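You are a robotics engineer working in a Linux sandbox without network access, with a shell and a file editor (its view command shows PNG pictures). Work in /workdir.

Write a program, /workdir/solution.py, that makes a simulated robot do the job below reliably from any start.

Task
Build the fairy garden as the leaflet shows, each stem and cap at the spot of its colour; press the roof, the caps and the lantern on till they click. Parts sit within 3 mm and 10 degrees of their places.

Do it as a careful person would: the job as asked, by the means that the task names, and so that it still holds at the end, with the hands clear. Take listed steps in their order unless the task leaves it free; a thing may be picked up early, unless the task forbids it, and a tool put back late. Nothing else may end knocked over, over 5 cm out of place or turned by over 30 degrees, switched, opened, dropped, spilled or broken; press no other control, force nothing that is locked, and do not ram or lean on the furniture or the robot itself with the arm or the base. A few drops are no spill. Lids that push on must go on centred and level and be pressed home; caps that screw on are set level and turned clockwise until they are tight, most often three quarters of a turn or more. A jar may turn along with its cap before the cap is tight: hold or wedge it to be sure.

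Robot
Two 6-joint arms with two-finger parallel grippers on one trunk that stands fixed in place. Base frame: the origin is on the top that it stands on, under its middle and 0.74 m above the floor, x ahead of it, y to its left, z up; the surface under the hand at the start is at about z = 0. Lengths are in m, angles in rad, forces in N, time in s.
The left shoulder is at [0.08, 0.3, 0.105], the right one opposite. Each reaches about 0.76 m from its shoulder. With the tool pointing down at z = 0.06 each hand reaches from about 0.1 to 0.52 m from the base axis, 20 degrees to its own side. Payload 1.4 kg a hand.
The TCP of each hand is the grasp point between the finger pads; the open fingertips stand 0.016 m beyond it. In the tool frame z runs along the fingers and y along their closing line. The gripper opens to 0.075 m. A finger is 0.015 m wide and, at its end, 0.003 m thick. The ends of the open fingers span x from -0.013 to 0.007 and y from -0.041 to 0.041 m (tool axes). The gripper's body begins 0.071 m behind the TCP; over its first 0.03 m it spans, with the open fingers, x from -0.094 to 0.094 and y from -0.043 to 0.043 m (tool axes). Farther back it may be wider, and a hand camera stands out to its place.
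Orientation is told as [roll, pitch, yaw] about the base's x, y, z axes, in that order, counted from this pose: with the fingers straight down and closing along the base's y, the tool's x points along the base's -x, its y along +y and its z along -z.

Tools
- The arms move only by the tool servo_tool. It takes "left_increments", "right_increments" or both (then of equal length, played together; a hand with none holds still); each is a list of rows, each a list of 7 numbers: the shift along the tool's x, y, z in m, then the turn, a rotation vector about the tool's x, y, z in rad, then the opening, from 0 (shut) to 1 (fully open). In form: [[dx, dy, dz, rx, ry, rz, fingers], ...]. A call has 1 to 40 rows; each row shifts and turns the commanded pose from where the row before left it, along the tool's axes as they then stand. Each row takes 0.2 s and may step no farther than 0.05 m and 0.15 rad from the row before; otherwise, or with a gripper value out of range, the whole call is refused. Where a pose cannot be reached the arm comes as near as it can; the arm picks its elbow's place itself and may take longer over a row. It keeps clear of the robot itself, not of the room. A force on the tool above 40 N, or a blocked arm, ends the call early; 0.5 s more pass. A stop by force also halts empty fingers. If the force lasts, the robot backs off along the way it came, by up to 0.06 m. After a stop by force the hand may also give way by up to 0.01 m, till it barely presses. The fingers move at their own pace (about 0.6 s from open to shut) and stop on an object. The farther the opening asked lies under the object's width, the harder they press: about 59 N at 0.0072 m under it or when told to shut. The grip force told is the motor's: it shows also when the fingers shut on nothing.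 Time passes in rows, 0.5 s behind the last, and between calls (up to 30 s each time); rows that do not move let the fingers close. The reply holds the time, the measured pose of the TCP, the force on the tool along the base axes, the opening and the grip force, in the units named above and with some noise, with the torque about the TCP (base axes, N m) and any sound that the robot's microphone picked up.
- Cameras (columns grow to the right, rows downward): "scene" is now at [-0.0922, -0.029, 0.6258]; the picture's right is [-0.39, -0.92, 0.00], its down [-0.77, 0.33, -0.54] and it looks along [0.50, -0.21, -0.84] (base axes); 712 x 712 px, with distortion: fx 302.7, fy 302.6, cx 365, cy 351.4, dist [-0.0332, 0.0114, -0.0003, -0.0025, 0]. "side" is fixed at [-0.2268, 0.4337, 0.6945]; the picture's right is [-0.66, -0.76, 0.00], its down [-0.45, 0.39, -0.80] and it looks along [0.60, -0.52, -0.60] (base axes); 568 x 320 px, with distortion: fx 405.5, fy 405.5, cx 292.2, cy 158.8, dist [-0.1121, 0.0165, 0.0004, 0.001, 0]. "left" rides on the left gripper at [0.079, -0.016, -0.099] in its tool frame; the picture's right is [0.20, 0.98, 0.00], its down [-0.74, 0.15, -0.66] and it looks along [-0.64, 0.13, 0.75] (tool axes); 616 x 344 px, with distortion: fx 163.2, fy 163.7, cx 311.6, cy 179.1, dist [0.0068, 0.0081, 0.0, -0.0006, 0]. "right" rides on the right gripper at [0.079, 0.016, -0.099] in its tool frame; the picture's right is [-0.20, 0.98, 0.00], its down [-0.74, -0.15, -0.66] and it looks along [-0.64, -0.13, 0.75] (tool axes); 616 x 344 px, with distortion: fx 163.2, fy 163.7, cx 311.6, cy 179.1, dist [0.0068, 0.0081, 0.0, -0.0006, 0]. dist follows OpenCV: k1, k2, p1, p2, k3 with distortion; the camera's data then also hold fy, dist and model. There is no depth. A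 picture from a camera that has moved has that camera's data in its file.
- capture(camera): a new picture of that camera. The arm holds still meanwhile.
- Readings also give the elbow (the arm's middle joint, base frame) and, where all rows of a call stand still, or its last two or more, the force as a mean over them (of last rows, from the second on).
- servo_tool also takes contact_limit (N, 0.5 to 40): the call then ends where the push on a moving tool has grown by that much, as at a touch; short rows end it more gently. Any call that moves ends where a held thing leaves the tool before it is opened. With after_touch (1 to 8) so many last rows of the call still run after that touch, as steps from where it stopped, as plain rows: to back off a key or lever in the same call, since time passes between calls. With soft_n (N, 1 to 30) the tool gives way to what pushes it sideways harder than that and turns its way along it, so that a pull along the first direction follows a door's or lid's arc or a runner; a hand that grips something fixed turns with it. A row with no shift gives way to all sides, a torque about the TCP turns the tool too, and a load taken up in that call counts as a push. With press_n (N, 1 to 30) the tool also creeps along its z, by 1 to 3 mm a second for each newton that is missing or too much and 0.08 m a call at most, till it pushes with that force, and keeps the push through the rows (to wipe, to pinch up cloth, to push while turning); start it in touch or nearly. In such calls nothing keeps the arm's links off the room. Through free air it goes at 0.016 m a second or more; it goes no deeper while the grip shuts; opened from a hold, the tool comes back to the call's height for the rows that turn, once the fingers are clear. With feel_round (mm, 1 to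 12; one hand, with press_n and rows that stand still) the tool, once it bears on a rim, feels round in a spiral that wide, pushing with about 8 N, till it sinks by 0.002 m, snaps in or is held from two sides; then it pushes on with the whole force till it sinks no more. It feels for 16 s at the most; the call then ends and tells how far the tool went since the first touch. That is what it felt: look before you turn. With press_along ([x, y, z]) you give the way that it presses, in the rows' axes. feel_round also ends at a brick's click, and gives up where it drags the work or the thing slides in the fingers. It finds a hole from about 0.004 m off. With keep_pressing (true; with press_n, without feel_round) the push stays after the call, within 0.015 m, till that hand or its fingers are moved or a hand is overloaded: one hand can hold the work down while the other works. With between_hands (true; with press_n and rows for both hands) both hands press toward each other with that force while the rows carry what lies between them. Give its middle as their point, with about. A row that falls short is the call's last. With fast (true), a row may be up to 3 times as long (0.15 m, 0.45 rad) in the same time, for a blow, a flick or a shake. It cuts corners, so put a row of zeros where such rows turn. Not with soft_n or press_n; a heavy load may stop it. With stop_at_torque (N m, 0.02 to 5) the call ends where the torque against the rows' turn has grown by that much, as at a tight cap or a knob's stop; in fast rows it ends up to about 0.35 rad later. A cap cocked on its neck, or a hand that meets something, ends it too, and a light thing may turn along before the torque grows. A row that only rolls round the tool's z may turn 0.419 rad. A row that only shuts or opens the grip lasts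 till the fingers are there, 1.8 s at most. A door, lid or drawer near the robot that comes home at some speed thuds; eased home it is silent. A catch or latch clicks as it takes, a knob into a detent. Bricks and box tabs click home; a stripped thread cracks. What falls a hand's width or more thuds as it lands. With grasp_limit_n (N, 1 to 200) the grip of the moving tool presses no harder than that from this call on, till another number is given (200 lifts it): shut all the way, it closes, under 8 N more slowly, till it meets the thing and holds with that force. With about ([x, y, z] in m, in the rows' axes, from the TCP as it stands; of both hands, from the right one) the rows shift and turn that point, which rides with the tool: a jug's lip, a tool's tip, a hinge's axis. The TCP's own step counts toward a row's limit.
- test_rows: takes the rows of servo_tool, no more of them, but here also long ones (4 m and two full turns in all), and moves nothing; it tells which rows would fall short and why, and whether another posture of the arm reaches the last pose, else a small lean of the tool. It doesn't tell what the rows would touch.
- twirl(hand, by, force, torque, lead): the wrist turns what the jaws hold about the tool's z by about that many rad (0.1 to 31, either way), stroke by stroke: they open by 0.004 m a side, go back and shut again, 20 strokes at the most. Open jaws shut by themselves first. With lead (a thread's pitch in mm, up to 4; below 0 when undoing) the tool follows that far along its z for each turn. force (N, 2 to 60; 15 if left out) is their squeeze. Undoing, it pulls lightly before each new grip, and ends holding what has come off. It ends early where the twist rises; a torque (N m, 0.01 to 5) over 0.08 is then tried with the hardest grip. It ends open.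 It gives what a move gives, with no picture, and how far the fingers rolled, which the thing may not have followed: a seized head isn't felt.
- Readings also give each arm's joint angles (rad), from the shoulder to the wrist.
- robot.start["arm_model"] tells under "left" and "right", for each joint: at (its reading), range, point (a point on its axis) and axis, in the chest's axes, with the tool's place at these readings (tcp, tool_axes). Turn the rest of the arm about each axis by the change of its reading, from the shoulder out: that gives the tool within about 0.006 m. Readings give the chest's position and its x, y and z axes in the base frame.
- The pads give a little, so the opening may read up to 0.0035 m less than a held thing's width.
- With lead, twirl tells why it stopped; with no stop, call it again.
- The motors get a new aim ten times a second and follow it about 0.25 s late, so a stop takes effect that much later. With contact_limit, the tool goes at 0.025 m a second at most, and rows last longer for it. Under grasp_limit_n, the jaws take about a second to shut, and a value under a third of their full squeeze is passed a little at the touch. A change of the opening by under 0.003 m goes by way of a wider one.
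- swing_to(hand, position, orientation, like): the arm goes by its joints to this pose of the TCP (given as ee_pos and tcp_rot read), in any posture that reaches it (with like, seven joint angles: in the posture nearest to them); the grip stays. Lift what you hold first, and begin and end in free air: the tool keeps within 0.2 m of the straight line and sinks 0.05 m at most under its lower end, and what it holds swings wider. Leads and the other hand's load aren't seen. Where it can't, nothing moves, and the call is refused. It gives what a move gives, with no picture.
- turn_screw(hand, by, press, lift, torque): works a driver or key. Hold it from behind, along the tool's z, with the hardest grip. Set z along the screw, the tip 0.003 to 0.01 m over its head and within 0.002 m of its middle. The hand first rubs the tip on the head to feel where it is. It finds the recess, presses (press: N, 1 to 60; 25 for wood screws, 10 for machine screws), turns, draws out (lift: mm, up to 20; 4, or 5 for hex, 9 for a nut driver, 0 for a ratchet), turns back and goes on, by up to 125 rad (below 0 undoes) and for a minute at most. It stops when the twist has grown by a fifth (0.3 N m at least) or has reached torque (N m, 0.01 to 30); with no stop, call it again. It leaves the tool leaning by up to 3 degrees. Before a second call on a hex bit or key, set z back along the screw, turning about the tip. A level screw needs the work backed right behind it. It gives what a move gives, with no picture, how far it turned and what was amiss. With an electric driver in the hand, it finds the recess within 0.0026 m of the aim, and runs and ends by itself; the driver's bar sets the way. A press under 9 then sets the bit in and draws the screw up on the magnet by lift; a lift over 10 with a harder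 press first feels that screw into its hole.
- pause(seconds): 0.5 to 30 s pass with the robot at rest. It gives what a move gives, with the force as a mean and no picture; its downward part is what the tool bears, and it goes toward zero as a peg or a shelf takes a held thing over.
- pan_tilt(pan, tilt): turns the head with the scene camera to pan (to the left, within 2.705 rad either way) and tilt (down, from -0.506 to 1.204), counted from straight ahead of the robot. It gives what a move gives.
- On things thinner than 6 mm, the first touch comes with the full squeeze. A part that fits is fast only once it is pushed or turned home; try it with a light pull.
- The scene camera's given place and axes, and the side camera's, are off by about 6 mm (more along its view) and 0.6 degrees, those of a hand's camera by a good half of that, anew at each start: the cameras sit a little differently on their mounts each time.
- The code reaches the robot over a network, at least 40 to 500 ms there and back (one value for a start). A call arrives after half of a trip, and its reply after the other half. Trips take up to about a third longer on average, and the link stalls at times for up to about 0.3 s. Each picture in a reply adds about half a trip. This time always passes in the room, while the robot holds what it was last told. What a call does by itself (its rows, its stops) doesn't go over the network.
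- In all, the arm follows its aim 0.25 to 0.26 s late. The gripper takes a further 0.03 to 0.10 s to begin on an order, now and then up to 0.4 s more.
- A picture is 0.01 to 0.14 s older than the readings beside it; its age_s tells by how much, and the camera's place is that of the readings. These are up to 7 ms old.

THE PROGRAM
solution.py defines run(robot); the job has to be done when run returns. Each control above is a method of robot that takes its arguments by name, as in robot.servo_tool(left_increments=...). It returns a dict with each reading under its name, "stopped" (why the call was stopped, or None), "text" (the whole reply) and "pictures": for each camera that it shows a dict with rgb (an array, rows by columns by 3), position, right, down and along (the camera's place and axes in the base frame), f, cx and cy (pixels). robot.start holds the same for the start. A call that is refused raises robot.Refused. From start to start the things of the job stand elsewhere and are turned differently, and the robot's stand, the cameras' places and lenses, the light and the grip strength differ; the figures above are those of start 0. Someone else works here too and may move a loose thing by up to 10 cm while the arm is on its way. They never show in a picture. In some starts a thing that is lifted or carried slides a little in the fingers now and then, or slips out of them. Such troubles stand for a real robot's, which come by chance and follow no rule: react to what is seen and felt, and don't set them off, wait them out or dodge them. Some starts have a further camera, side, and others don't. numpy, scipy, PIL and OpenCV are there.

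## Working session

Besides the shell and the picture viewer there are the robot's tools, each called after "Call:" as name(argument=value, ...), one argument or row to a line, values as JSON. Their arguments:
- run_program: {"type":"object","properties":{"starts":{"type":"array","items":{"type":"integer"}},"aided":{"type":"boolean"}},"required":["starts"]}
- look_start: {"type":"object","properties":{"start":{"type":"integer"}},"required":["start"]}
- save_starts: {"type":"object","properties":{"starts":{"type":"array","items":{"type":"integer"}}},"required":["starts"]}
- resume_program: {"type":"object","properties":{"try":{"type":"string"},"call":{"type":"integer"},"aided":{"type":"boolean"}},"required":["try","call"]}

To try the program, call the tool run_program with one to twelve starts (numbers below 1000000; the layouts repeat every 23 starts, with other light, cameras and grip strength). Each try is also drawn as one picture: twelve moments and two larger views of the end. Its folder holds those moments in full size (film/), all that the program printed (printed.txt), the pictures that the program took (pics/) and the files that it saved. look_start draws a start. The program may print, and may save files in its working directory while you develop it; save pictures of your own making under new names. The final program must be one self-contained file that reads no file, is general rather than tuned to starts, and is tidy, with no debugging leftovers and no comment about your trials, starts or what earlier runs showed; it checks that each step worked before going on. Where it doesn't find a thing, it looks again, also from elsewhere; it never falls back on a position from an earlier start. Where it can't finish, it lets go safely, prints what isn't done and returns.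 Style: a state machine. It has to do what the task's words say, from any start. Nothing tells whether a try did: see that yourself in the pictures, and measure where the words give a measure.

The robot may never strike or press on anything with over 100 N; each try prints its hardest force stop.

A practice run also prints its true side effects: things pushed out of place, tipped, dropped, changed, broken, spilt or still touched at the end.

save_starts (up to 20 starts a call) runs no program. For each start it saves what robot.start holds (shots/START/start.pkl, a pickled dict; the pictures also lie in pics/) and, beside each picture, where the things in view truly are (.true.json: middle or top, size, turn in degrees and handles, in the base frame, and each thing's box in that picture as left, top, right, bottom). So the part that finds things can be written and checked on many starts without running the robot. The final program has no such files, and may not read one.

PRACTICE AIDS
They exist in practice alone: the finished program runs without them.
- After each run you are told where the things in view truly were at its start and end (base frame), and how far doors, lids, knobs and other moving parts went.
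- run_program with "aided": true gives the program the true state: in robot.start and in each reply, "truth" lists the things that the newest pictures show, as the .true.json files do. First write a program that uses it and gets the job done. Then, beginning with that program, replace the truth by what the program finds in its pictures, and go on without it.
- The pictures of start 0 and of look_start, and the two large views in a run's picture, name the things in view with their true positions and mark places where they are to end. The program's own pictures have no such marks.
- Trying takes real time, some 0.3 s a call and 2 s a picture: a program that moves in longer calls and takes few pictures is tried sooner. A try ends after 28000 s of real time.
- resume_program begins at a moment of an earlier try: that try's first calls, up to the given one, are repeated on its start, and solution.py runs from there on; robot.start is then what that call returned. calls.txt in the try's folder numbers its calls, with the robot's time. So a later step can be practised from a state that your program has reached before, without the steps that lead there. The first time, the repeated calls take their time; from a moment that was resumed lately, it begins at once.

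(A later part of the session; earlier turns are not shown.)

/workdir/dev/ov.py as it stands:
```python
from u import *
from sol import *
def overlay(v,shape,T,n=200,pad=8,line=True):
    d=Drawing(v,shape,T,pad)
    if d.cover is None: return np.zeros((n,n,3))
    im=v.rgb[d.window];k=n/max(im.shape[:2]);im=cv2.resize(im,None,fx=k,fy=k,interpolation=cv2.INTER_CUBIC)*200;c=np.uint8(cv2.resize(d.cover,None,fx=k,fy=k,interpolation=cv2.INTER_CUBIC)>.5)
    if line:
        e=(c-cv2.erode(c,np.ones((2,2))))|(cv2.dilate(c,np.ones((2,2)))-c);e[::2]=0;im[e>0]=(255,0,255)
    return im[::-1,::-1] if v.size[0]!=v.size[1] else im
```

```bash
cd /workdir && ls runs/038_start282/pics | grep png | tr '\n' ' '; echo; cat dev/mont.py; cat dev/rec.py; cat dev/rp.py; cat dev/lg.py | head -60
```

```text
000_left.png 000_right.png 000_scene.png 000_side.png 006_scene.png 008_right.png 012_right.png 016_right.png 018_right.png 021_right.png 025_right.png 027_right.png 030_scene.png 033_right.png 037_right.png 040_right.png 044_right.png 046_right.png 049_right.png 053_right.png 054_scene.png 057_scene.png 062_left.png 066_left.png 068_left.png 071_left.png 074_left.png 077_left.png 079_left.png 082_left.png 089_left.png 093_left.png 098_left.png 1005_left.png 1019_left.png 1022_left.png 1031_left.png 1033_left.png 1036_left.png 1037_scene.png 1039_left.png 1045_left.png 104_left.png 1058_left.png 1061_left.png 1063_left.png 1064_scene.png 1066_left.png 1079_left.png 1081_left.png 1084_left.png 1085_scene.png 1088_left.png 1091_left.png 1093_left.png 1094_scene.png 1097_left.png 1100_left.png 1102_left.png 1103_scene.png 1106_left.png 1109_left.png 110_left.png 1111_left.png 1112_scene.png 1115_left.png 1118_left.png 1120_left.png 1121_scene.png 116_left.png 119_left.png 123_left.png 128_left.png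 133_left.png 140_left.png 151_left.png 154_left.png 158_left.png 160_left.png 165_left.png 170_left.png 177_left.png 186_left.png 190_left.png 192_left.png 194_left.png 203_left.png 207_left.png 212_left.png 220_left.png 224_left.png 226_left.png 234_left.png 237_left.png 244_left.png 253_left.png 255_left.png 264_left.png 267_left.png 274_left.png 281_left.png 285_left.png 290_right.png 295_right.png 300_right.png 306_right.png 313_right.png 318_right.png 320_right.png 330_right.png 335_right.png 339_right.png 347_right.png 350_right.png 354_right.png 358_right.png 362_right.png 367_right.png 379_right.png 382_right.png 385_right.png 391_right.png 395_right.png 401_right.png 413_right.png 416_right.png 418_right.png 421_right.png 433_right.png 438_right.png 442_right.png 447_right.png 457_right.png 459_right.png 467_right.png 470_right.png 477_right.png 487_right.png 489_right.png 496_right.png 500_right.png 506_right.png 514_right.png 523_right.png 525_right.png 528_right.png 531_right.png 533_right.png 534_scene.png 536_right.png 538_right.png 546_right.png 550_right.png 557_right.png 569_right.png 571_right.png 576_right.png 579_right.png 585_right.png 592_right.png 597_right.png 604_right.png 608_right.png 610_right.png 616_right.png 627_right.png 635_right.png 639_right.png 644_right.png 652_right.png 656_right.png 663_right.png 666_right.png 669_left.png 676_left.png 681_left.png 686_left.png 694_left.png 697_left.png 706_left.png 710_left.png 712_left.png 721_left.png 724_left.png 730_left.png 738_left.png 742_left.png 750_left.png 754_left.png 757_left.png 765_left.png 768_left.png 774_left.png 779_left.png 784_left.png 791_left.png 796_left.png 798_left.png 802_left.png 809_left.png 813_left.png 820_left.png 825_left.png 831_left.png 837_left.png 843_left.png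 848_left.png 855_left.png 860_left.png 866_left.png 871_left.png 877_left.png 882_left.png 889_left.png 894_left.png 900_left.png 905_left.png 911_left.png 916_left.png 922_left.png 927_left.png 934_left.png 939_left.png 945_left.png 950_left.png 954_left.png 957_left.png 960_left.png 965_left.png 971_left.png 976_left.png 982_left.png 988_left.png 993_left.png 998_left.png 
import pickle,cv2,numpy as np,sys
def topview(p,z=0.01,res=0.001,xr=(-0.05,0.65),yr=(-0.85,0.45)):
    xs=np.arange(xr[1],xr[0],-res); ys=np.arange(yr[1],yr[0],-res)
    X,Y=np.meshgrid(xs,ys,indexing='ij')
    P=np.stack([X,Y,np.full_like(X,z)],-1)-p['position']
    R=np.array([p['right'],p['down'],p['along']])
    c=P@R.T
    x=c[...,0]/c[...,2];y=c[...,1]/c[...,2]
    k1,k2,p1,p2,k3=p['dist'];r2=x*x+y*y
    s=1+k1*r2+k2*r2*r2+k3*r2**3
    u=(x*s+2*p1*x*y+p2*(r2+2*x*x))*p['f']+p['cx'];v=(y*s+p1*(r2+2*y*y)+2*p2*x*y)*p['fy']+p['cy']
    u[c[...,2]<0.01]=-10
    return cv2.remap(p['rgb'],u.astype('f4'),v.astype('f4'),cv2.INTER_CUBIC)
if __name__=='__main__':
  for k in range(4):
    ims=[]
    for s in range(6*k,6*k+6):
        d=pickle.load(open(f'shots/{s%23}/start.pkl','rb'))
        im=topview(d['pictures']['scene'],res=0.0014).copy()
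        cv2.putText(im,str(s),(10,40),0,1.2,(255,0,0),2)
        ims.append(im)
    m=np.vstack([np.hstack(ims[i:i+2]) for i in (0,2,4)])
    cv2.imwrite(f'dev/m{k}.png',m[...,::-1])
# dev tail: records every call (without pixels) so that a try can be replayed offline
import pickle as _pk,time as _tm,traceback as _tb
_run=run;_CAP=2300
class Recorder:
    def __init__(s,robot):
        s.r=robot;s.start=robot.start;s.Refused=robot.Refused;s.f=open('rec.pkl','wb');s.n=0;s.put('start',{},robot.start)
    def put(s,name,kw,r):
        r=dict(r);r['pictures']={k:{a:b for a,b in p.items() if a!='rgb'} for k,p in (r.get('pictures') or {}).items()}
        _pk.dump((s.n,name,kw,r),s.f);s.f.flush();s.n+=1
        if r.get('clock',0)>_CAP: raise TimeoutError()
    def __getattr__(s,name):
        def f(**kw):
            try: r=getattr(s.r,name)(**kw)
            except s.Refused as e: s.put(name,kw,dict(refused=str(e),text=str(e),stopped=None));raise
            s.put(name,kw,r);return r
        return f
def LOG(tag,**k): _pk.dump(dict(k,tag=tag,call=_R.n-1),_L);_L.flush()
def run(robot):
    globals()['_L']=open('log.pkl','wb')
    t=_tm.process_time();R=Recorder(robot);globals()['_R']=R
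    try: _run(R)
    except TimeoutError: print('cap')
    except Exception: print(_tb.format_exc()[-500:])
    print('cpu %.0f calls %d'%(_tm.process_time()-t,R.n))
# offline: replay of a recorded try, and an ideal fake robot
from u import *
import sol,os
def records(d):
    f=open(d+'/rec.pkl','rb');out=[]
    while 1:
        try: out.append(pickle.load(f))
        except Exception: return out
class End(BaseException): pass
class Replay:
    class Refused(Exception): pass
    def __init__(s,d,stop=None,strict=False):
        s.strict=strict
        s.d=d;s.rec=records(d);s.n=0;s.stop=stop;s.files={c:sorted(glob.glob(f'{d}/pics/*_{c}.png'),key=lambda f:int(f.split('/')[-1].split('_')[0])) for c in('left','right','scene','side')};s.start=s.next('start')
    def next(s,name):
        if s.n>=len(s.rec) or s.n==s.stop: raise End()
        n,nm,kw,r=s.rec[s.n]
        if nm!=name:
            if s.strict: print('diverged at',n,nm,name);raise End()
            if name!='capture': return s.lastr
            s.n+=1;return s.next(name)
        if 'clock' in r and 'left_opening' in r: s.lastr=r
        s.n+=1;r=dict(r);r['pictures']={c:dict(p,rgb=cv2.imread(s.files[c].pop(0))[...,::-1]) for c,p in r['pictures'].items()};return r
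    def __getattr__(s,name): return lambda **kw:s.next(name)
class Fake:
    class Refused(Exception): pass
    def __init__(s,k):
        s.start=start(k);s.r=dict(s.start,stopped=None,text='');s.ch={h:sol.Chain(h,s.start['arm_model'][h]['range']) for h in('left','right')}
        s.T={h:s.ch[h].forward(np.delete(s.start[h+'_joint angles'],2)) for h in s.ch};s.M={h:sol.inverse(s.T[h])@sol.View(s.start['pictures'][h]).told for h in s.ch};s.t=0
    def rep(s):
        for h,T in s.T.items():
            s.r[h+'_joint angles']=np.insert(s.ch[h].backward(T),2,0);s.r[h+'_ee_pos']=T[:3,3];s.r[h+'_tcp_rot']=Rot.from_matrix(T[:3,:3]@sol.TOOL_DOWN).as_euler('xyz')
        return dict(s.r)
    def swing_to(s,hand,position,orientation,like): s.T[hand]=sol.tool_pose(position,*orientation);return s.rep()
    def servo_tool(s,**kw):
        for h in s.T:
            for r in kw.get(h+'_increments',[]): s.T[h]=s.T[h]@sol.step(np.array(r[:6]));s.t+=.2
        s.t+=.8;return s.rep()
    def capture(s,camera):
        p=dict(s.start['pictures'][camera])
        if camera in s.T: C=s.T[camera]@s.M[camera];p.update(position=C[:3,3],right=C[:3,0],down=C[:3,1],along=C[:3,2],rgb=p['rgb']*0+128)
        return dict(pictures={camera:p})
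def trace(d,side='right'):
    """per motion call: n, name, options, aims (joint), q before, reply"""
    rec=records(d);ch=sol.Chain(side,rec[0][3]['arm_model'][side]['range']);out=[];T=None;q0=None
    for n,nm,kw,r in rec:
        if side+'_joint angles' not in r: continue
        q=np.delete(r[side+'_joint angles'],2)
        if nm=='swing_to' and kw['hand']==side: T=sol.tool_pose(kw['position'],*kw['orientation'])
        if nm=='servo_tool' and side+'_increments' in kw:
            A=[]
            for row in kw[side+'_increments']: T=T@sol.step(np.array(row[:6]).round(4));A.append(ch.backward(T))
            out.append(dict(n=n,kw=kw,aims=np.array(A),q0=q0,q=q,r=r,tau=ch.jacobian(q).T@np.r_[r[side+'_contact_force'],r[side+'_moment']]))
        q0=q
    return out,ch
from ld import *
import sys,re
def log(d):
    f=open(d+'/log.pkl','rb');out=[]
    while 1:
        try: out.append(pickle.load(f))
        except Exception: return out
def mm(A,B):
    v=between(A,B);return '(%.1f %.1f %.1f|%.1f %.1f %.1f)'%(*v[:3]*1000,*np.degrees(v[3:]))
def rd(s): return sorted(glob.glob(f'/workdir/runs/*{s}' if '_' in str(s) else f'/workdir/runs/*_start{s}'))[-1]
def show(d,only=None):
    out='';name=None
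    for e in log(d):
        t=e['tag']
        if t=='state': name=e['name'];st=e['state']
        if only and not any(o in str(name) for o in only): continue
        if t=='grip':
            H=e['hold'];out+=f"\n{e['call']} {e['name']} {e['side'][0]} s{e['score']:.0f} p{np.arcsin(H[2,0]):.2f} t{np.degrees(np.arctan2(-H[0,1],H[1,1])):.0f} r{e['rooms'][0]*1e3:.0f}/{e['rooms'][1]*1e3:.0f}"+(' STOP' if e['spot'] is not None else '')
        if t=='review' and (e['quality']<.55 or norm(e['T'][:3,3]-e['old'][:3,3])>.005): out+=f" [rev {e['name']} q{e['quality']:.2f} {norm(e['T'][:3,3]-e['old'][:3,3])*1000:.0f}mm]"
        if t=='grasp' and only: out+=f" G o{e['opening']*1000:.1f}"+mm(e['old'],e['tool'])
        if t=='measure' and only: out+=f" {'L' if e.get('loose') else 'M'}{e['call']} q{e['quality']:.2f}"+mm(e['old']@e['pinch'],e['T']@e['pinch'])
        if t=='probe': out+=f" {e['sunk']*1000:.1f}"+('<%.1f,%.1f>'%tuple(e['landing'][:2]*1000) if only else '')
        if t=='touch' and only: out+="t(%.1f %.1f %.1f)"%tuple((e['at']-e['lead']*UP)*1000)+f"c{e['chance']:.1f}"
        if t=='press': out+=f" F{e['asked']}/{e['at'][2]*1000:.1f}"+('C' if e['clicked'] else '')
        if t=='seated' and (only or norm(e['at'])>.003 or e.get('chance',1)<.9): out+=" S(%.1f %.1f %.1f)"%tuple(e['at']*1000)+f"c{e.get('chance',0):.1f}"
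        if t=='verify' and (only or e['quality']<.6 or norm(between(e['old'],e['T'])[:3])>.002): out+=f" V q{e['quality']:.2f}"+mm(e['old'],e['T'])
        if t=='trouble': out+=f" !{e['call']} {st} {e['text'][:20]}"
    print(d[-12:],out if only else out.replace('\n',' | '))
def source(d,own=True):
    t=open(d+'/solution.py').read().split('# dev tail');src=t[0] if own else open('/workdir/dev/sol.py').read()
    return src+''.join('#'+x.replace("os.getcwd()",repr(d)) for x in t[2:])
def replay(d,hook,stop=None,own=True):
    """runs the try's own program on its recording; hook(tag,data,locals,call)"""
    import types
    m=types.ModuleType('m');src=source(d,own);exec(compile(src,'m','exec'),m.__dict__)
    R=m._R=Replay(d,stop,strict=True);m.print=lambda *a:None
    m.LOG=lambda tag,**k:hook(tag,k,sys._getframe(1).f_locals,R.n-1)
    try: m.run(R)
    except End: pass
from ov import overlay
def label(im,t):
    im=np.ascontiguousarray(np.clip(im,0,255).astype('u1'));cv2.putText(im,str(t),(2,12),0,.42,(255,255,0));return im
if __name__=='__main__':
    for s in sys.argv[1].split(','): show(rd(s),sys.argv[2:])
```

```bash
cd /workdir && cat src/38_parts.py src/55_grip.py; grep -n "class Mouth" -A70 src/*.py | cut -d- -f3- | head -90
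```

```text
# ---------------------------------------------------------------- the parts and their places

ALL_ROUND = range(0, 360, 15)
SLOT_DEPTH = 7
RACK_HALF, RACK_FLOOR, RACK_TOP = (0.034, 0.073), 0.005, 0.013
RACK_SLOTS = [shift(0, y, RACK_FLOOR) for y in (-0.06, -0.02, 0.02, 0.06)]
RACK = rack_shape()

# The share of a picture's contrast that a part's plain shape explains, where it is not about 0.62.
USUAL_FITS = {"lamp post": 0.8, "stump": 0.78, "upper storey": 0.75, "tea light": 0.72, "bridge": 0.7, "lantern": 0.68,
              "short stem": 0.52, "door": 0.5, "fence": 0.5}


class Part:
    """One part of the kit, and what is known of it.

    place: x, y and height over the lawn of its underside, once it is seated.
    lead: how far above that it first meets its peg, ring or slot.
    grips: the turns (degrees) in which the fingers may close on it, its width there, and the fingertips' height.
    period: the turn (degrees) after which it looks the same; 0 if it is round.
    after: the part that has to be seated first.
    """

    def __init__(self, name, shape, paints, place, lead, grips, period=0, after=None, clicks=False, racked=False):
        self.name, self.shape, self.paints, self.grips = name, shape, paints, grips
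        self.goal = shift(place[0] * MM, place[1] * MM, (LAWN + place[2]) * MM)
        self.lead, self.period, self.after, self.clicks, self.racked = lead * MM, period, after, clicks, racked
        self.rolls = np.array([flat(0, 0, np.radians(turn)) for turn in range(0, 360, period or 15)])
        corners = shape.corners.reshape(-1, 3)
        self.cloud = corners[np.unique((corners / 0.005).round(), axis=0, return_index=True)[1]]
        self.height, self.radius = corners[:, 2].max(), norm(corners[:, :2]).max()
        self.flat_sided = racked or period == 180
        self.usual_fit = USUAL_FITS.get(name, 0.62)
        self.play = 0.0006 if self.flat_sided or place[:2] == COTTAGE and self.radius > 0.01 else 0.001
        self.middle = UP * np.average(shape.centres[:, 2], weights=shape.areas)
        self.rests, self.leans = self.balance()
        self.domed = name.endswith("cap")
        self.pose = self.last_place = self.seat = None
        self.failures, self.decoys, self.moves, self.sureness, self.askew = [], [], 0, 0.0, False

    def tipped(self, angle):
        """Its pose on the table when it is tipped about its x axis."""
        T = pose(rot([angle, 0, 0])) @ shift(*-self.middle)
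        return shift(z=-apply(T, self.shape.corners)[..., 2].min()) @ T

    def propped(self, angle):
        """Its pose when it is tipped against a wall that runs along the x axis."""
        return shift(y=0.002 - apply(self.tipped(angle), self.cloud)[:, 1].min()) @ self.tipped(angle)

    def balance(self):
        """The angles by which it can be tipped and stay so, and for each some angles from which it falls back to that."""
        angles = np.radians(np.arange(120 if self.racked else 181))
        heights = np.array([apply(self.tipped(angle), self.middle)[2] for angle in angles])
        rests = np.flatnonzero((heights == ndimage.minimum_filter1d(heights, 41, mode="mirror")) | (angles == 0))
        rests[rests > 170] = 180
        leans = [(angles[a], lean) for a, b in zip(rests, rests[1:])
                 for lean in np.linspace(0, 0.75, 4) * angles[heights[a:b].argmax()]]
        return np.union1d(angles[rests], -angles[rests] * (self.name == "door")), leans

    def resting(self, angle):
        """Its pose on the table when it rests tipped by about that angle."""
        return self.tipped(self.rests[abs(self.rests - angle).argmin()])

    def ground(self):
        return apply(self.pose, self.shape.corners)[..., 2].min()

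    def other_stances(self):
        """Its poses if it is the other way up or lies the other way round; a cap may rest on its dome at any slant."""
        place = levelled(self.pose @ shift(*self.middle), self.ground())
        if not self.domed:
            return [place @ flat(0, 0, np.pi) @ self.resting(np.pi - tipping(self.pose))]
        ways = [(0, 0), (0, 180)] + [(turn, angle) for turn in ALL_ROUND[::3] for angle in (120, 150)]
        return [place @ flat(0, 0, turn) @ self.tipped(angle) for turn, angle in np.radians(ways)]

    def stands(self):
        return tilt_of(self.pose) < 0.1

    def on_dome(self, T):
        return self.domed and tilt_of(T) > np.pi / 2

    def done(self):
        return self.seat is not None and not self.askew

    def lose(self):
        if self.pose is not None:
            self.last_place = self.pose[:3, 3] * [1, 1, 0]
        self.pose, self.seat, self.sureness, self.askew = None, None, 0.0, False

    def doubt(self):
        """Gives up a pose that has led to nothing, and trusts it less if it is found again."""
        self.decoys.append(self.pose)
        self.lose()

    def trust(self, T):
        """How much a find at T counts: less where it has fallen over, has left the rack, or was sought in vain."""
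        doubts = sum(norm(T[:3, 3] - each[:3, 3]) < 0.02 and abs(T[2, 2] - each[2, 2]) < 0.5 for each in self.decoys)
        if self.racked and abs(T[2, 3] - RACK_FLOOR) > MM:
            doubts += 1 + T[2, 2]
        return (1 - 0.08 * tilt_of(T)) * 0.8 ** doubts

    def solids(self, T):
        if self.flat_sided:
            return [Solid(T, *self.shape.corners.max((0, 1))[:2], 0, self.height)]
        heights, radii = self.shape.corners[..., 2], norm(self.shape.corners[..., :2])
        slim = radii[heights > 0.6 * self.height].max()
        return [Solid(T, 0, 0, self.radius, heights[radii > slim + MM].max(initial=0) + 0.004), Solid(T, 0, 0, slim, self.height)]


# The bar between the bridge's slots serves as a handle for the garden base.
HANDLE = Part("handle", Shape(slab([-17.4, 17.4], 0, 1, -10, 10, "stone")), [], (*np.mean(BRIDGE_SLOTS, 0), 0), SLOT_DEPTH - 1,
              [((90, 270), 34.8, 1)], period=360)


def kit():
    """The parts of each step of the leaflet."""
    def round_grip(width, tips):
        return [(ALL_ROUND, width, tips)]

    door = Part("door", door_shape(), ["teal"], (*DOOR_SLOT, -SLOT_DEPTH), SLOT_DEPTH,
                [((90, 270), 23.8, 13), ((0, 180), 4.6, 25)], period=360, racked=True)
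    light = Part("tea light", tea_light_shape(), ["white", "flame"], (*COTTAGE, 0), 6, round_grip(34, 7.5))
    lower = Part("lower storey", lower_storey_shape(), ["cream", "cream inside"], (*COTTAGE, 0), 6,
                 round_grip(55, 18), period=360, after=light)
    upper = Part("upper storey", upper_storey_shape(), ["pink", "pink inside"], (*COTTAGE, 39), 7,
                 round_grip(48, 17), period=360, after=lower)
    roof = Part("roof", roof_shape(), ["red"], (*COTTAGE, 70), 7, round_grip(18.4, 42) + round_grip(32.8, -5),
                after=upper, clicks=True)
    pot = Part("chimney pot", chimney_pot_shape(), ["clay", "clay inside"], (*COTTAGE, 126), 8, round_grip(16.6, 4), after=roof)
    post = Part("lamp post", lamp_post_shape(), ["iron"], (*SPOTS["black"], 0), 10, round_grip(13, 30))
    stems, tops = [], [Part("lantern", lantern_shape(), ["iron", "pane"], (*SPOTS["black"], 58), 7,
                            [(range(0, 360, 60), 19.4, 4)], period=60, after=post, clicks=True)]
    for size, top, colour, radius in (("tall", 52, "purple", 20), ("medium", 38, "yellow", 17.5), ("short", 24, "blue", 15)):
        stems.append(Part(size + " stem", stem_shape(top, colour), ["cream", "brass"], (*SPOTS[colour], 0), 10,
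                          round_grip(15, top / 2)))
        tops.append(Part(colour + " cap", cap_shape(radius, colour), [colour], (*SPOTS[colour], top), 7,
                         round_grip(2 * radius, 1.5), after=stems[-1], clicks=True))
    stump = Part("stump", stump_shape(), ["bark", "sawn"], (*SPOTS["brown"], 0), 10, round_grip(26.5, 6))
    bridge = Part("bridge", bridge_shape(), ["wood", "rail"], (*np.mean(BRIDGE_SLOTS, 0), -SLOT_DEPTH), SLOT_DEPTH,
                  [((0, 180), 20, 12), ((90, 270), 56, 3)], period=180)
    fences = [Part("fence", fence_shape(), ["white"], (*slot, -SLOT_DEPTH), SLOT_DEPTH,
                   [((0, 180), 4.6, 15), ((90, 270), 43.4, 13)], period=180, racked=True) for slot in FENCE_SLOTS]
    return [[door, light], [lower], [upper], [roof], [pot], [post, *stems], tops, [stump, bridge], fences]


# ---------------------------------------------------------------- choosing a grip

GAPS = np.array([0.011, 0.0075, 0.005])
HEADROOM = 0.078


def holds_on(part, start, turns, width, tips):
    """The poses, in a part's frame, in which the tool can close on it where it stands or lies.

    Fingers that point ahead reach a little past its middle, so that they don't squeeze it out in front of them.
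    """
    middle = apply(start, (tips + 0.006) * UP)
    low = max(middle[2] - 0.006, apply(start, part.cloud)[:, 2].min() + 0.0005)
    turns = [turn for turn in np.radians(turns) if abs(np.cos(turn) * start[2, 1]) < 0.05] or np.radians([90, 270])
    leans = [tool_pose((0.004 * max(-pitch - 0.2, 0), 0, 0), 0, pitch) @ shift(*-PAD)
             for pitch in np.linspace(0.9, -0.9, 13 if len(turns) > 2 else 37)]
    leans = np.array([shift(z=-apply(T, FINGERTIPS)[:, 2].min()) @ T for T in leans])
    holds = np.reshape([inverse(start) @ flat(*middle[:2], yaw_of(start) + turn, low) @ leans for turn in turns], (-1, 4, 4))
    x, y, z = np.moveaxis(carry(inverse(holds), part.cloud), -1, 0) / MM
    by_fingers = (z < 16) & (x > np.interp(z, FINGER[:, 0], FINGER[:, 1])) & (x < 8)
    return holds[~(by_fingers & (abs(y) > width / MM / 2 + 3)).any(1)]


def way_out(arm, tools, lift, rise):
    """Three postures from low to high: straight up by `lift`, then on up to `rise`, backwards if the tool leans far."""
    back = -tools[..., :3, 2]
    way = np.array([tools] * 3)
    way[1:, ..., 2, 3] += lift
    way[2, ..., :3, 3] += (rise - lift) * np.where(back[..., 2:] < 0.87, back / np.maximum(back[..., 2:], 0.5), UP)
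    q = arm.solve(way)
    q[2, ..., 3] = np.minimum(q[2, ..., 3], arm.chain.high[3] - 0.08)
    return q


def pinch_of(hold):
    """The frame between the pads, with y along their closing line and z along the part."""
    return pose(np.c_[np.cross(hold[:3, 1], UP), hold[:3, 1], UP], apply(hold, PAD))


class Reach:
    """How well an arm can bring its fingers down to each of many poses, round a part of some width, and press there."""

    def __init__(self, arm, tools, width, lift, ground, solids, force=0.0):
        self.arm, self.lift, self.rise = arm, lift, max(HEADROOM - ground, lift + 0.008)
        _, first, index = np.unique(tools.reshape(-1, 16).round(4) + 0, axis=0, return_index=True, return_inverse=True)
        q = way_out(arm, tools.reshape(-1, 4, 4)[first], lift, self.rise)
        margin = arm.chain.margin(q).min(0)
        strain = abs(np.nan_to_num(q[0]) - arm.chain.ZERO) @ [0, 0, 0, 0, 4, 0.5] + 0.1 / np.maximum(margin, 0.04)
        rooms, openings, left = np.full(len(first), -1.0), np.zeros(len(first)), np.flatnonzero(margin > 0.04)
        path = np.r_[q[:1], np.linspace(q[1], q[2], 5)]
        for gap in GAPS[::-1]:
            opening = min(width + 2 * gap, FULL_OPENING)
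            room = np.minimum(arm.body.room(path[:, left], solids, opening, enough=0.012).min(0), gap - 0.002)
            left, room = left[room > rooms[left]], room[room > rooms[left]]
            rooms[left], openings[left] = room, opening
            left = left[room > gap - 0.0021]
        free = rooms > 0.001
        if force and free.any():
            strain[free] += np.clip(-arm.body.own_room(arm.chain.pressing(q[0, free], force), width) / MM + 2, 0, force)
        scores = np.where(free, -24 / (rooms / MM + 1.5) - strain, -np.inf)
        self.score, self.room, self.opening = (each[index].reshape(tools.shape[:-2]) for each in (scores, rooms, openings))

    def berth(self, *index):
        return Berth(self.arm, self.opening[index], self.lift, self.rise, self.room[index])


class Berth:
    """How the hand comes down to a part, or goes up from it."""

    def __init__(self, arm, opening, lift, rise, room):
        self.arm, self.opening, self.lift, self.rise, self.room = arm, opening, lift, rise, room

    def way(self, tool):
        return way_out(self.arm, tool, self.lift, self.rise)


class Grip:
    """A way to take a part up and set it down.

    onset, hold: the tool's pose on the part before and after the fingers shut. roll: the turn it is given where it is set.
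    """

    def __init__(self, onset, hold, roll, width, pick, place, score):
        self.arm, self.onset, self.hold, self.pinch, self.roll = pick.arm, onset, hold, pinch_of(hold), roll
        self.width, self.pick, self.place, self.score = width, pick, place, score

    def likeness(self, other):
        return (self.arm is other.arm) * np.exp(-(norm(between(self.hold, other.hold)[3:]) / 0.5) ** 2)


def find_grips(arm, part, start, goal, rolls, costs, solids, slant=0.0):
    """The grips by which the arm can take the part from a pose to a goal, where it is turned by one of the rolls.

    slant: the angle at which the fingers' closing line stands to the table at first.
    """
    grips, force = [], 0 if goal[2, 3] == 0 else 14 if part.clicks else 5
    for number, (turns, width, tips) in enumerate(part.grips):
        width, tips = width * MM, tips * MM
        lifts = [max(((part.cloud - tips * UP) @ T[..., 2, :3].T).max() + 0.005, 0.025) for T in (start, rolls)]
        holds = holds_on(part, start, turns, width, tips)
        pinches = np.reshape([pinch_of(hold) for hold in holds], (-1, 4, 4)) if slant else np.eye(4)
        onsets = pinches @ pose(rot([slant, 0, 0])) @ inverse(pinches) @ holds
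        pick = Reach(arm, start @ onsets, width, lifts[0], apply(start, part.cloud)[:, 2].min(), solids)
        level = abs(holds[:, :3, 1] @ rolls[:, 2, :3].T) < 0.05
        pairs = np.argwhere(level & np.isfinite(pick.score)[:, None])
        place = Reach(arm, goal @ rolls[pairs[:, 1]] @ holds[pairs[:, 0]], width, lifts[1], goal[2, 3], solids, force)
        pitches = np.arcsin(holds[:, 2, 0].clip(-1, 1))
        ease = pick.score - 3 * abs(pitches + 0.05) - 12 * np.maximum(-pitches - 0.3, 0) ** 2 - 3 * number
        scores = place.score + ease[pairs[:, 0]] - costs[pairs[:, 1]]
        order = np.argsort(-scores)[:np.isfinite(scores).sum()]
        for n in order[np.unique(pairs[order, 0], return_index=True)[1]]:
            i, k = pairs[n]
            grips.append(Grip(onsets[i], holds[i], rolls[k], width, pick.berth(i), place.berth(n), scores[n]))
    return grips


class Mouth:
    """Where the held part would seem to be if it truly sat in its place, as its touches there show."""

    CELL = 0.00025
    OFFSETS = (np.stack(np.indices((65, 65, 49)), -1) - [32, 32, 24]) * CELL

    def __init__(self, part, ray):
        """ray: the direction in which the camera sees the part, along which it tells least."""
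        along = self.OFFSETS @ ray
        across = norm(self.OFFSETS - along[..., None] * ray)
        self.odds = (1 + (along * max(abs(ray[2]), 0.5) / 0.002) ** 2 + (across / 0.001) ** 2) ** -3
        self.part, self.aim, self.misses = part, np.zeros(3), 0

    def touched(self, place, pressed):
        """Takes in where the part seemed to come to rest. Returns the chance that it is in or, if pressed, home."""
        def near(height):
            return 0.9 / (1 + ((z - height) / 0.7) ** 2) ** 2

        lead, z = self.part.lead / MM, (place[2] - self.OFFSETS[..., 2]) / MM
        fits = 0.9 * np.exp(-(norm(place[:2] - self.OFFSETS[..., :2]) / (self.part.play + 0.0002)) ** 3)
        partway = ((z > -0.5) & (z < lead - 1)) / lead
        inside = self.odds * (fits + 0.02) * (0.85 * near(0) + 0.15 * partway if pressed else partway)
        self.odds = inside + self.odds * ((1 - fits) * near(lead - 0.3) + 0.0002)
        chance = inside[z < (3 if pressed else lead)].sum() / self.odds.sum()
        self.odds /= self.odds.sum()
        return chance

    def aim_anew(self, aside=False):
        """Aims at the likeliest place or, to learn the height of the rim, beside it."""
        best = blur(self.odds.sum(2), 0.7 * self.part.play / self.CELL).argmax()
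        self.aim = np.r_[self.OFFSETS[:, :, 0, :2].reshape(-1, 2)[best] + 0.0025 * aside, (self.odds * self.OFFSETS[..., 2]).sum()]
        self.odds = ndimage.gaussian_filter(self.odds, 0.6)
        self.misses += 1
src/55_grip.py:119:class Mouth:
    """Where the held part would seem to be if it truly sat in its place, as its touches there show."""

    CELL = 0.00025
    OFFSETS = (np.stack(np.indices((65, 65, 49)), -1) - [32, 32, 24]) * CELL

    def __init__(self, part, ray):
        """ray: the direction in which the camera sees the part, along which it tells least."""
        along = self.OFFSETS @ ray
        across = norm(self.OFFSETS - along[..., None] * ray)
        self.odds = (1 + (along * max(abs(ray[2]), 0.5) / 0.002) ** 2 + (across / 0.001) ** 2) ** -3
        self.part, self.aim, self.misses = part, np.zeros(3), 0

    def touched(self, place, pressed):
        """Takes in where the part seemed to come to rest. Returns the chance that it is in or, if pressed, home."""
        def near(height):
            return 0.9 / (1 + ((z - height) / 0.7) ** 2) ** 2

        lead, z = self.part.lead / MM, (place[2] - self.OFFSETS[..., 2]) / MM
        fits = 0.9 * np.exp(-(norm(place[:2] - self.OFFSETS[..., :2]) / (self.part.play + 0.0002)) ** 3)
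        partway = ((z > -0.5) & (z < lead - 1)) / lead
        inside = self.odds * (fits + 0.02) * (0.85 * near(0) + 0.15 * partway if pressed else partway)
        self.odds = inside + self.odds * ((1 - fits) * near(lead - 0.3) + 0.0002)
        chance = inside[z < (3 if pressed else lead)].sum() / self.odds.sum()
        self.odds /= self.odds.sum()
        return chance

    def aim_anew(self, aside=False):
        """Aims at the likeliest place or, to learn the height of the rim, beside it."""
        best = blur(self.odds.sum(2), 0.7 * self.part.play / self.CELL).argmax()
        self.aim = np.r_[self.OFFSETS[:, :, 0, :2].reshape(-1, 2)[best] + 0.0025 * aside, (self.odds * self.OFFSETS[..., 2]).sum()]
        self.odds = ndimage.gaussian_filter(self.odds, 0.6)
        self.misses += 1
```

```bash
cd /workdir/dev && cat > mo.py <<'E'
import sys,glob,cv2,numpy as np
d=glob.glob('../runs/'+sys.argv[1])[0];ims=[];z=float(sys.argv[2]);cols=int(sys.argv[3])
for n in sys.argv[4:]:
    im=cv2.imread(glob.glob(f'{d}/pics/{int(n):03d}_*.png')[0]);w=int(308/z);h=int(172/z)
    y0=int(np.clip(185-h,0,344-2*h))
    im=cv2.resize(im[y0:y0+2*h,308-w:308+w][::-1,::-1],(1500//cols,840//cols),interpolation=cv2.INTER_CUBIC).copy();cv2.putText(im,n,(5,18),0,.7,(0,0,255),2);ims.append(im)
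while len(ims)%cols: ims.append(ims[0]*0)
cv2.imwrite('a.png',np.vstack([np.hstack(ims[i:i+cols]) for i in range(0,len(ims),cols)]))
E
python3 mo.py '038*282' 1.6 4 768 774 779 784 791 796 798 802 809 813 820 825 831 837 843 848 866 889 911 934 950 954 957 960
```

```text
(no output)
```

View /workdir/dev/a.png

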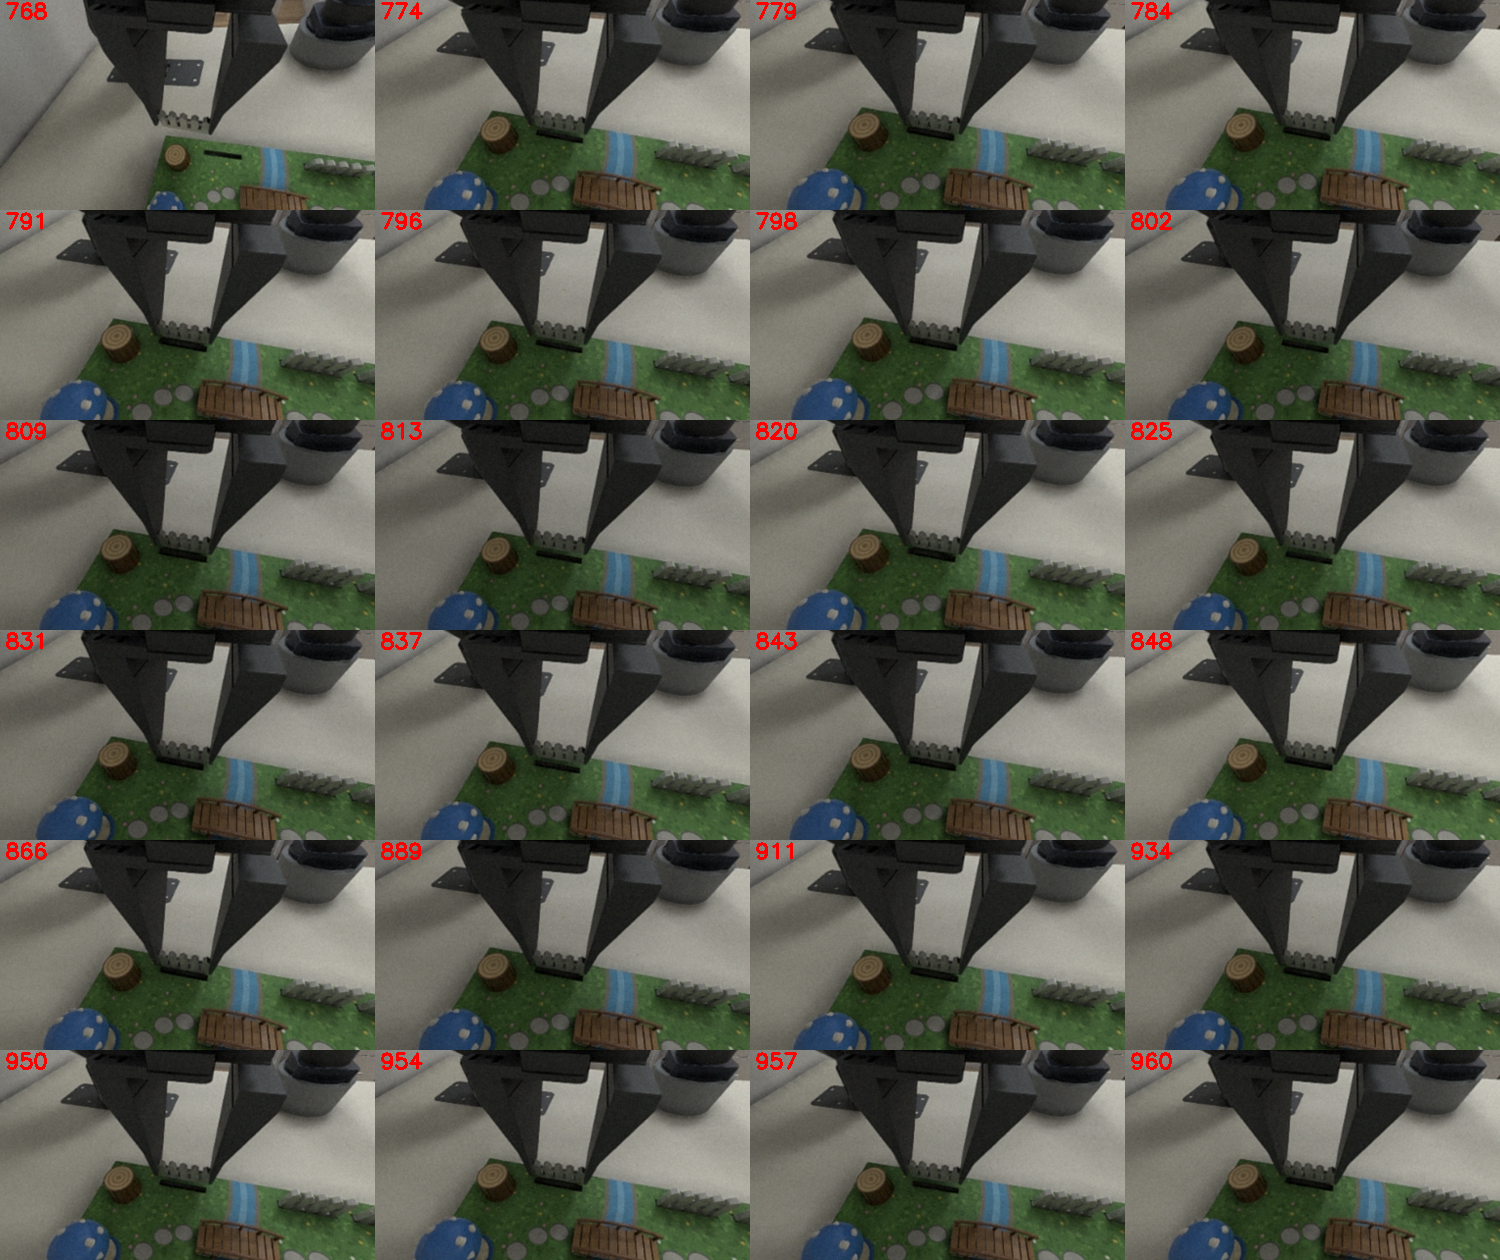

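```bash
cd /workdir/dev && cat > mz.py <<'E'
import sys,glob,cv2,numpy as np
d=glob.glob('../runs/'+sys.argv[1])[0];ims=[];cols=4
for n in sys.argv[2:]:
    im=cv2.imread(glob.glob(f'{d}/pics/{int(n):03d}_*.png')[0])
    im=cv2.resize(im[120:205,250:370][::-1,::-1],(384,272),interpolation=cv2.INTER_CUBIC);im=np.uint8(255*(im/255.)**.7).copy();cv2.putText(im,n,(5,18),0,.7,(0,0,255),2);ims.append(im)
while len(ims)%cols: ims.append(ims[0]*0)
cv2.imwrite('b.png',np.vstack([np.hstack(ims[i:i+cols]) for i in range(0,len(ims),cols)]))
E
python3 mz.py '038*282' 765 768 774 779 784 791 796 798 802 809 813 820 831 843 900 950; python3 mo.py '038*282' 1.2 4 757 765 998 1005 1019 1022 1031 1033 1039 1045 1058 1066
```

```text
(no output)
```

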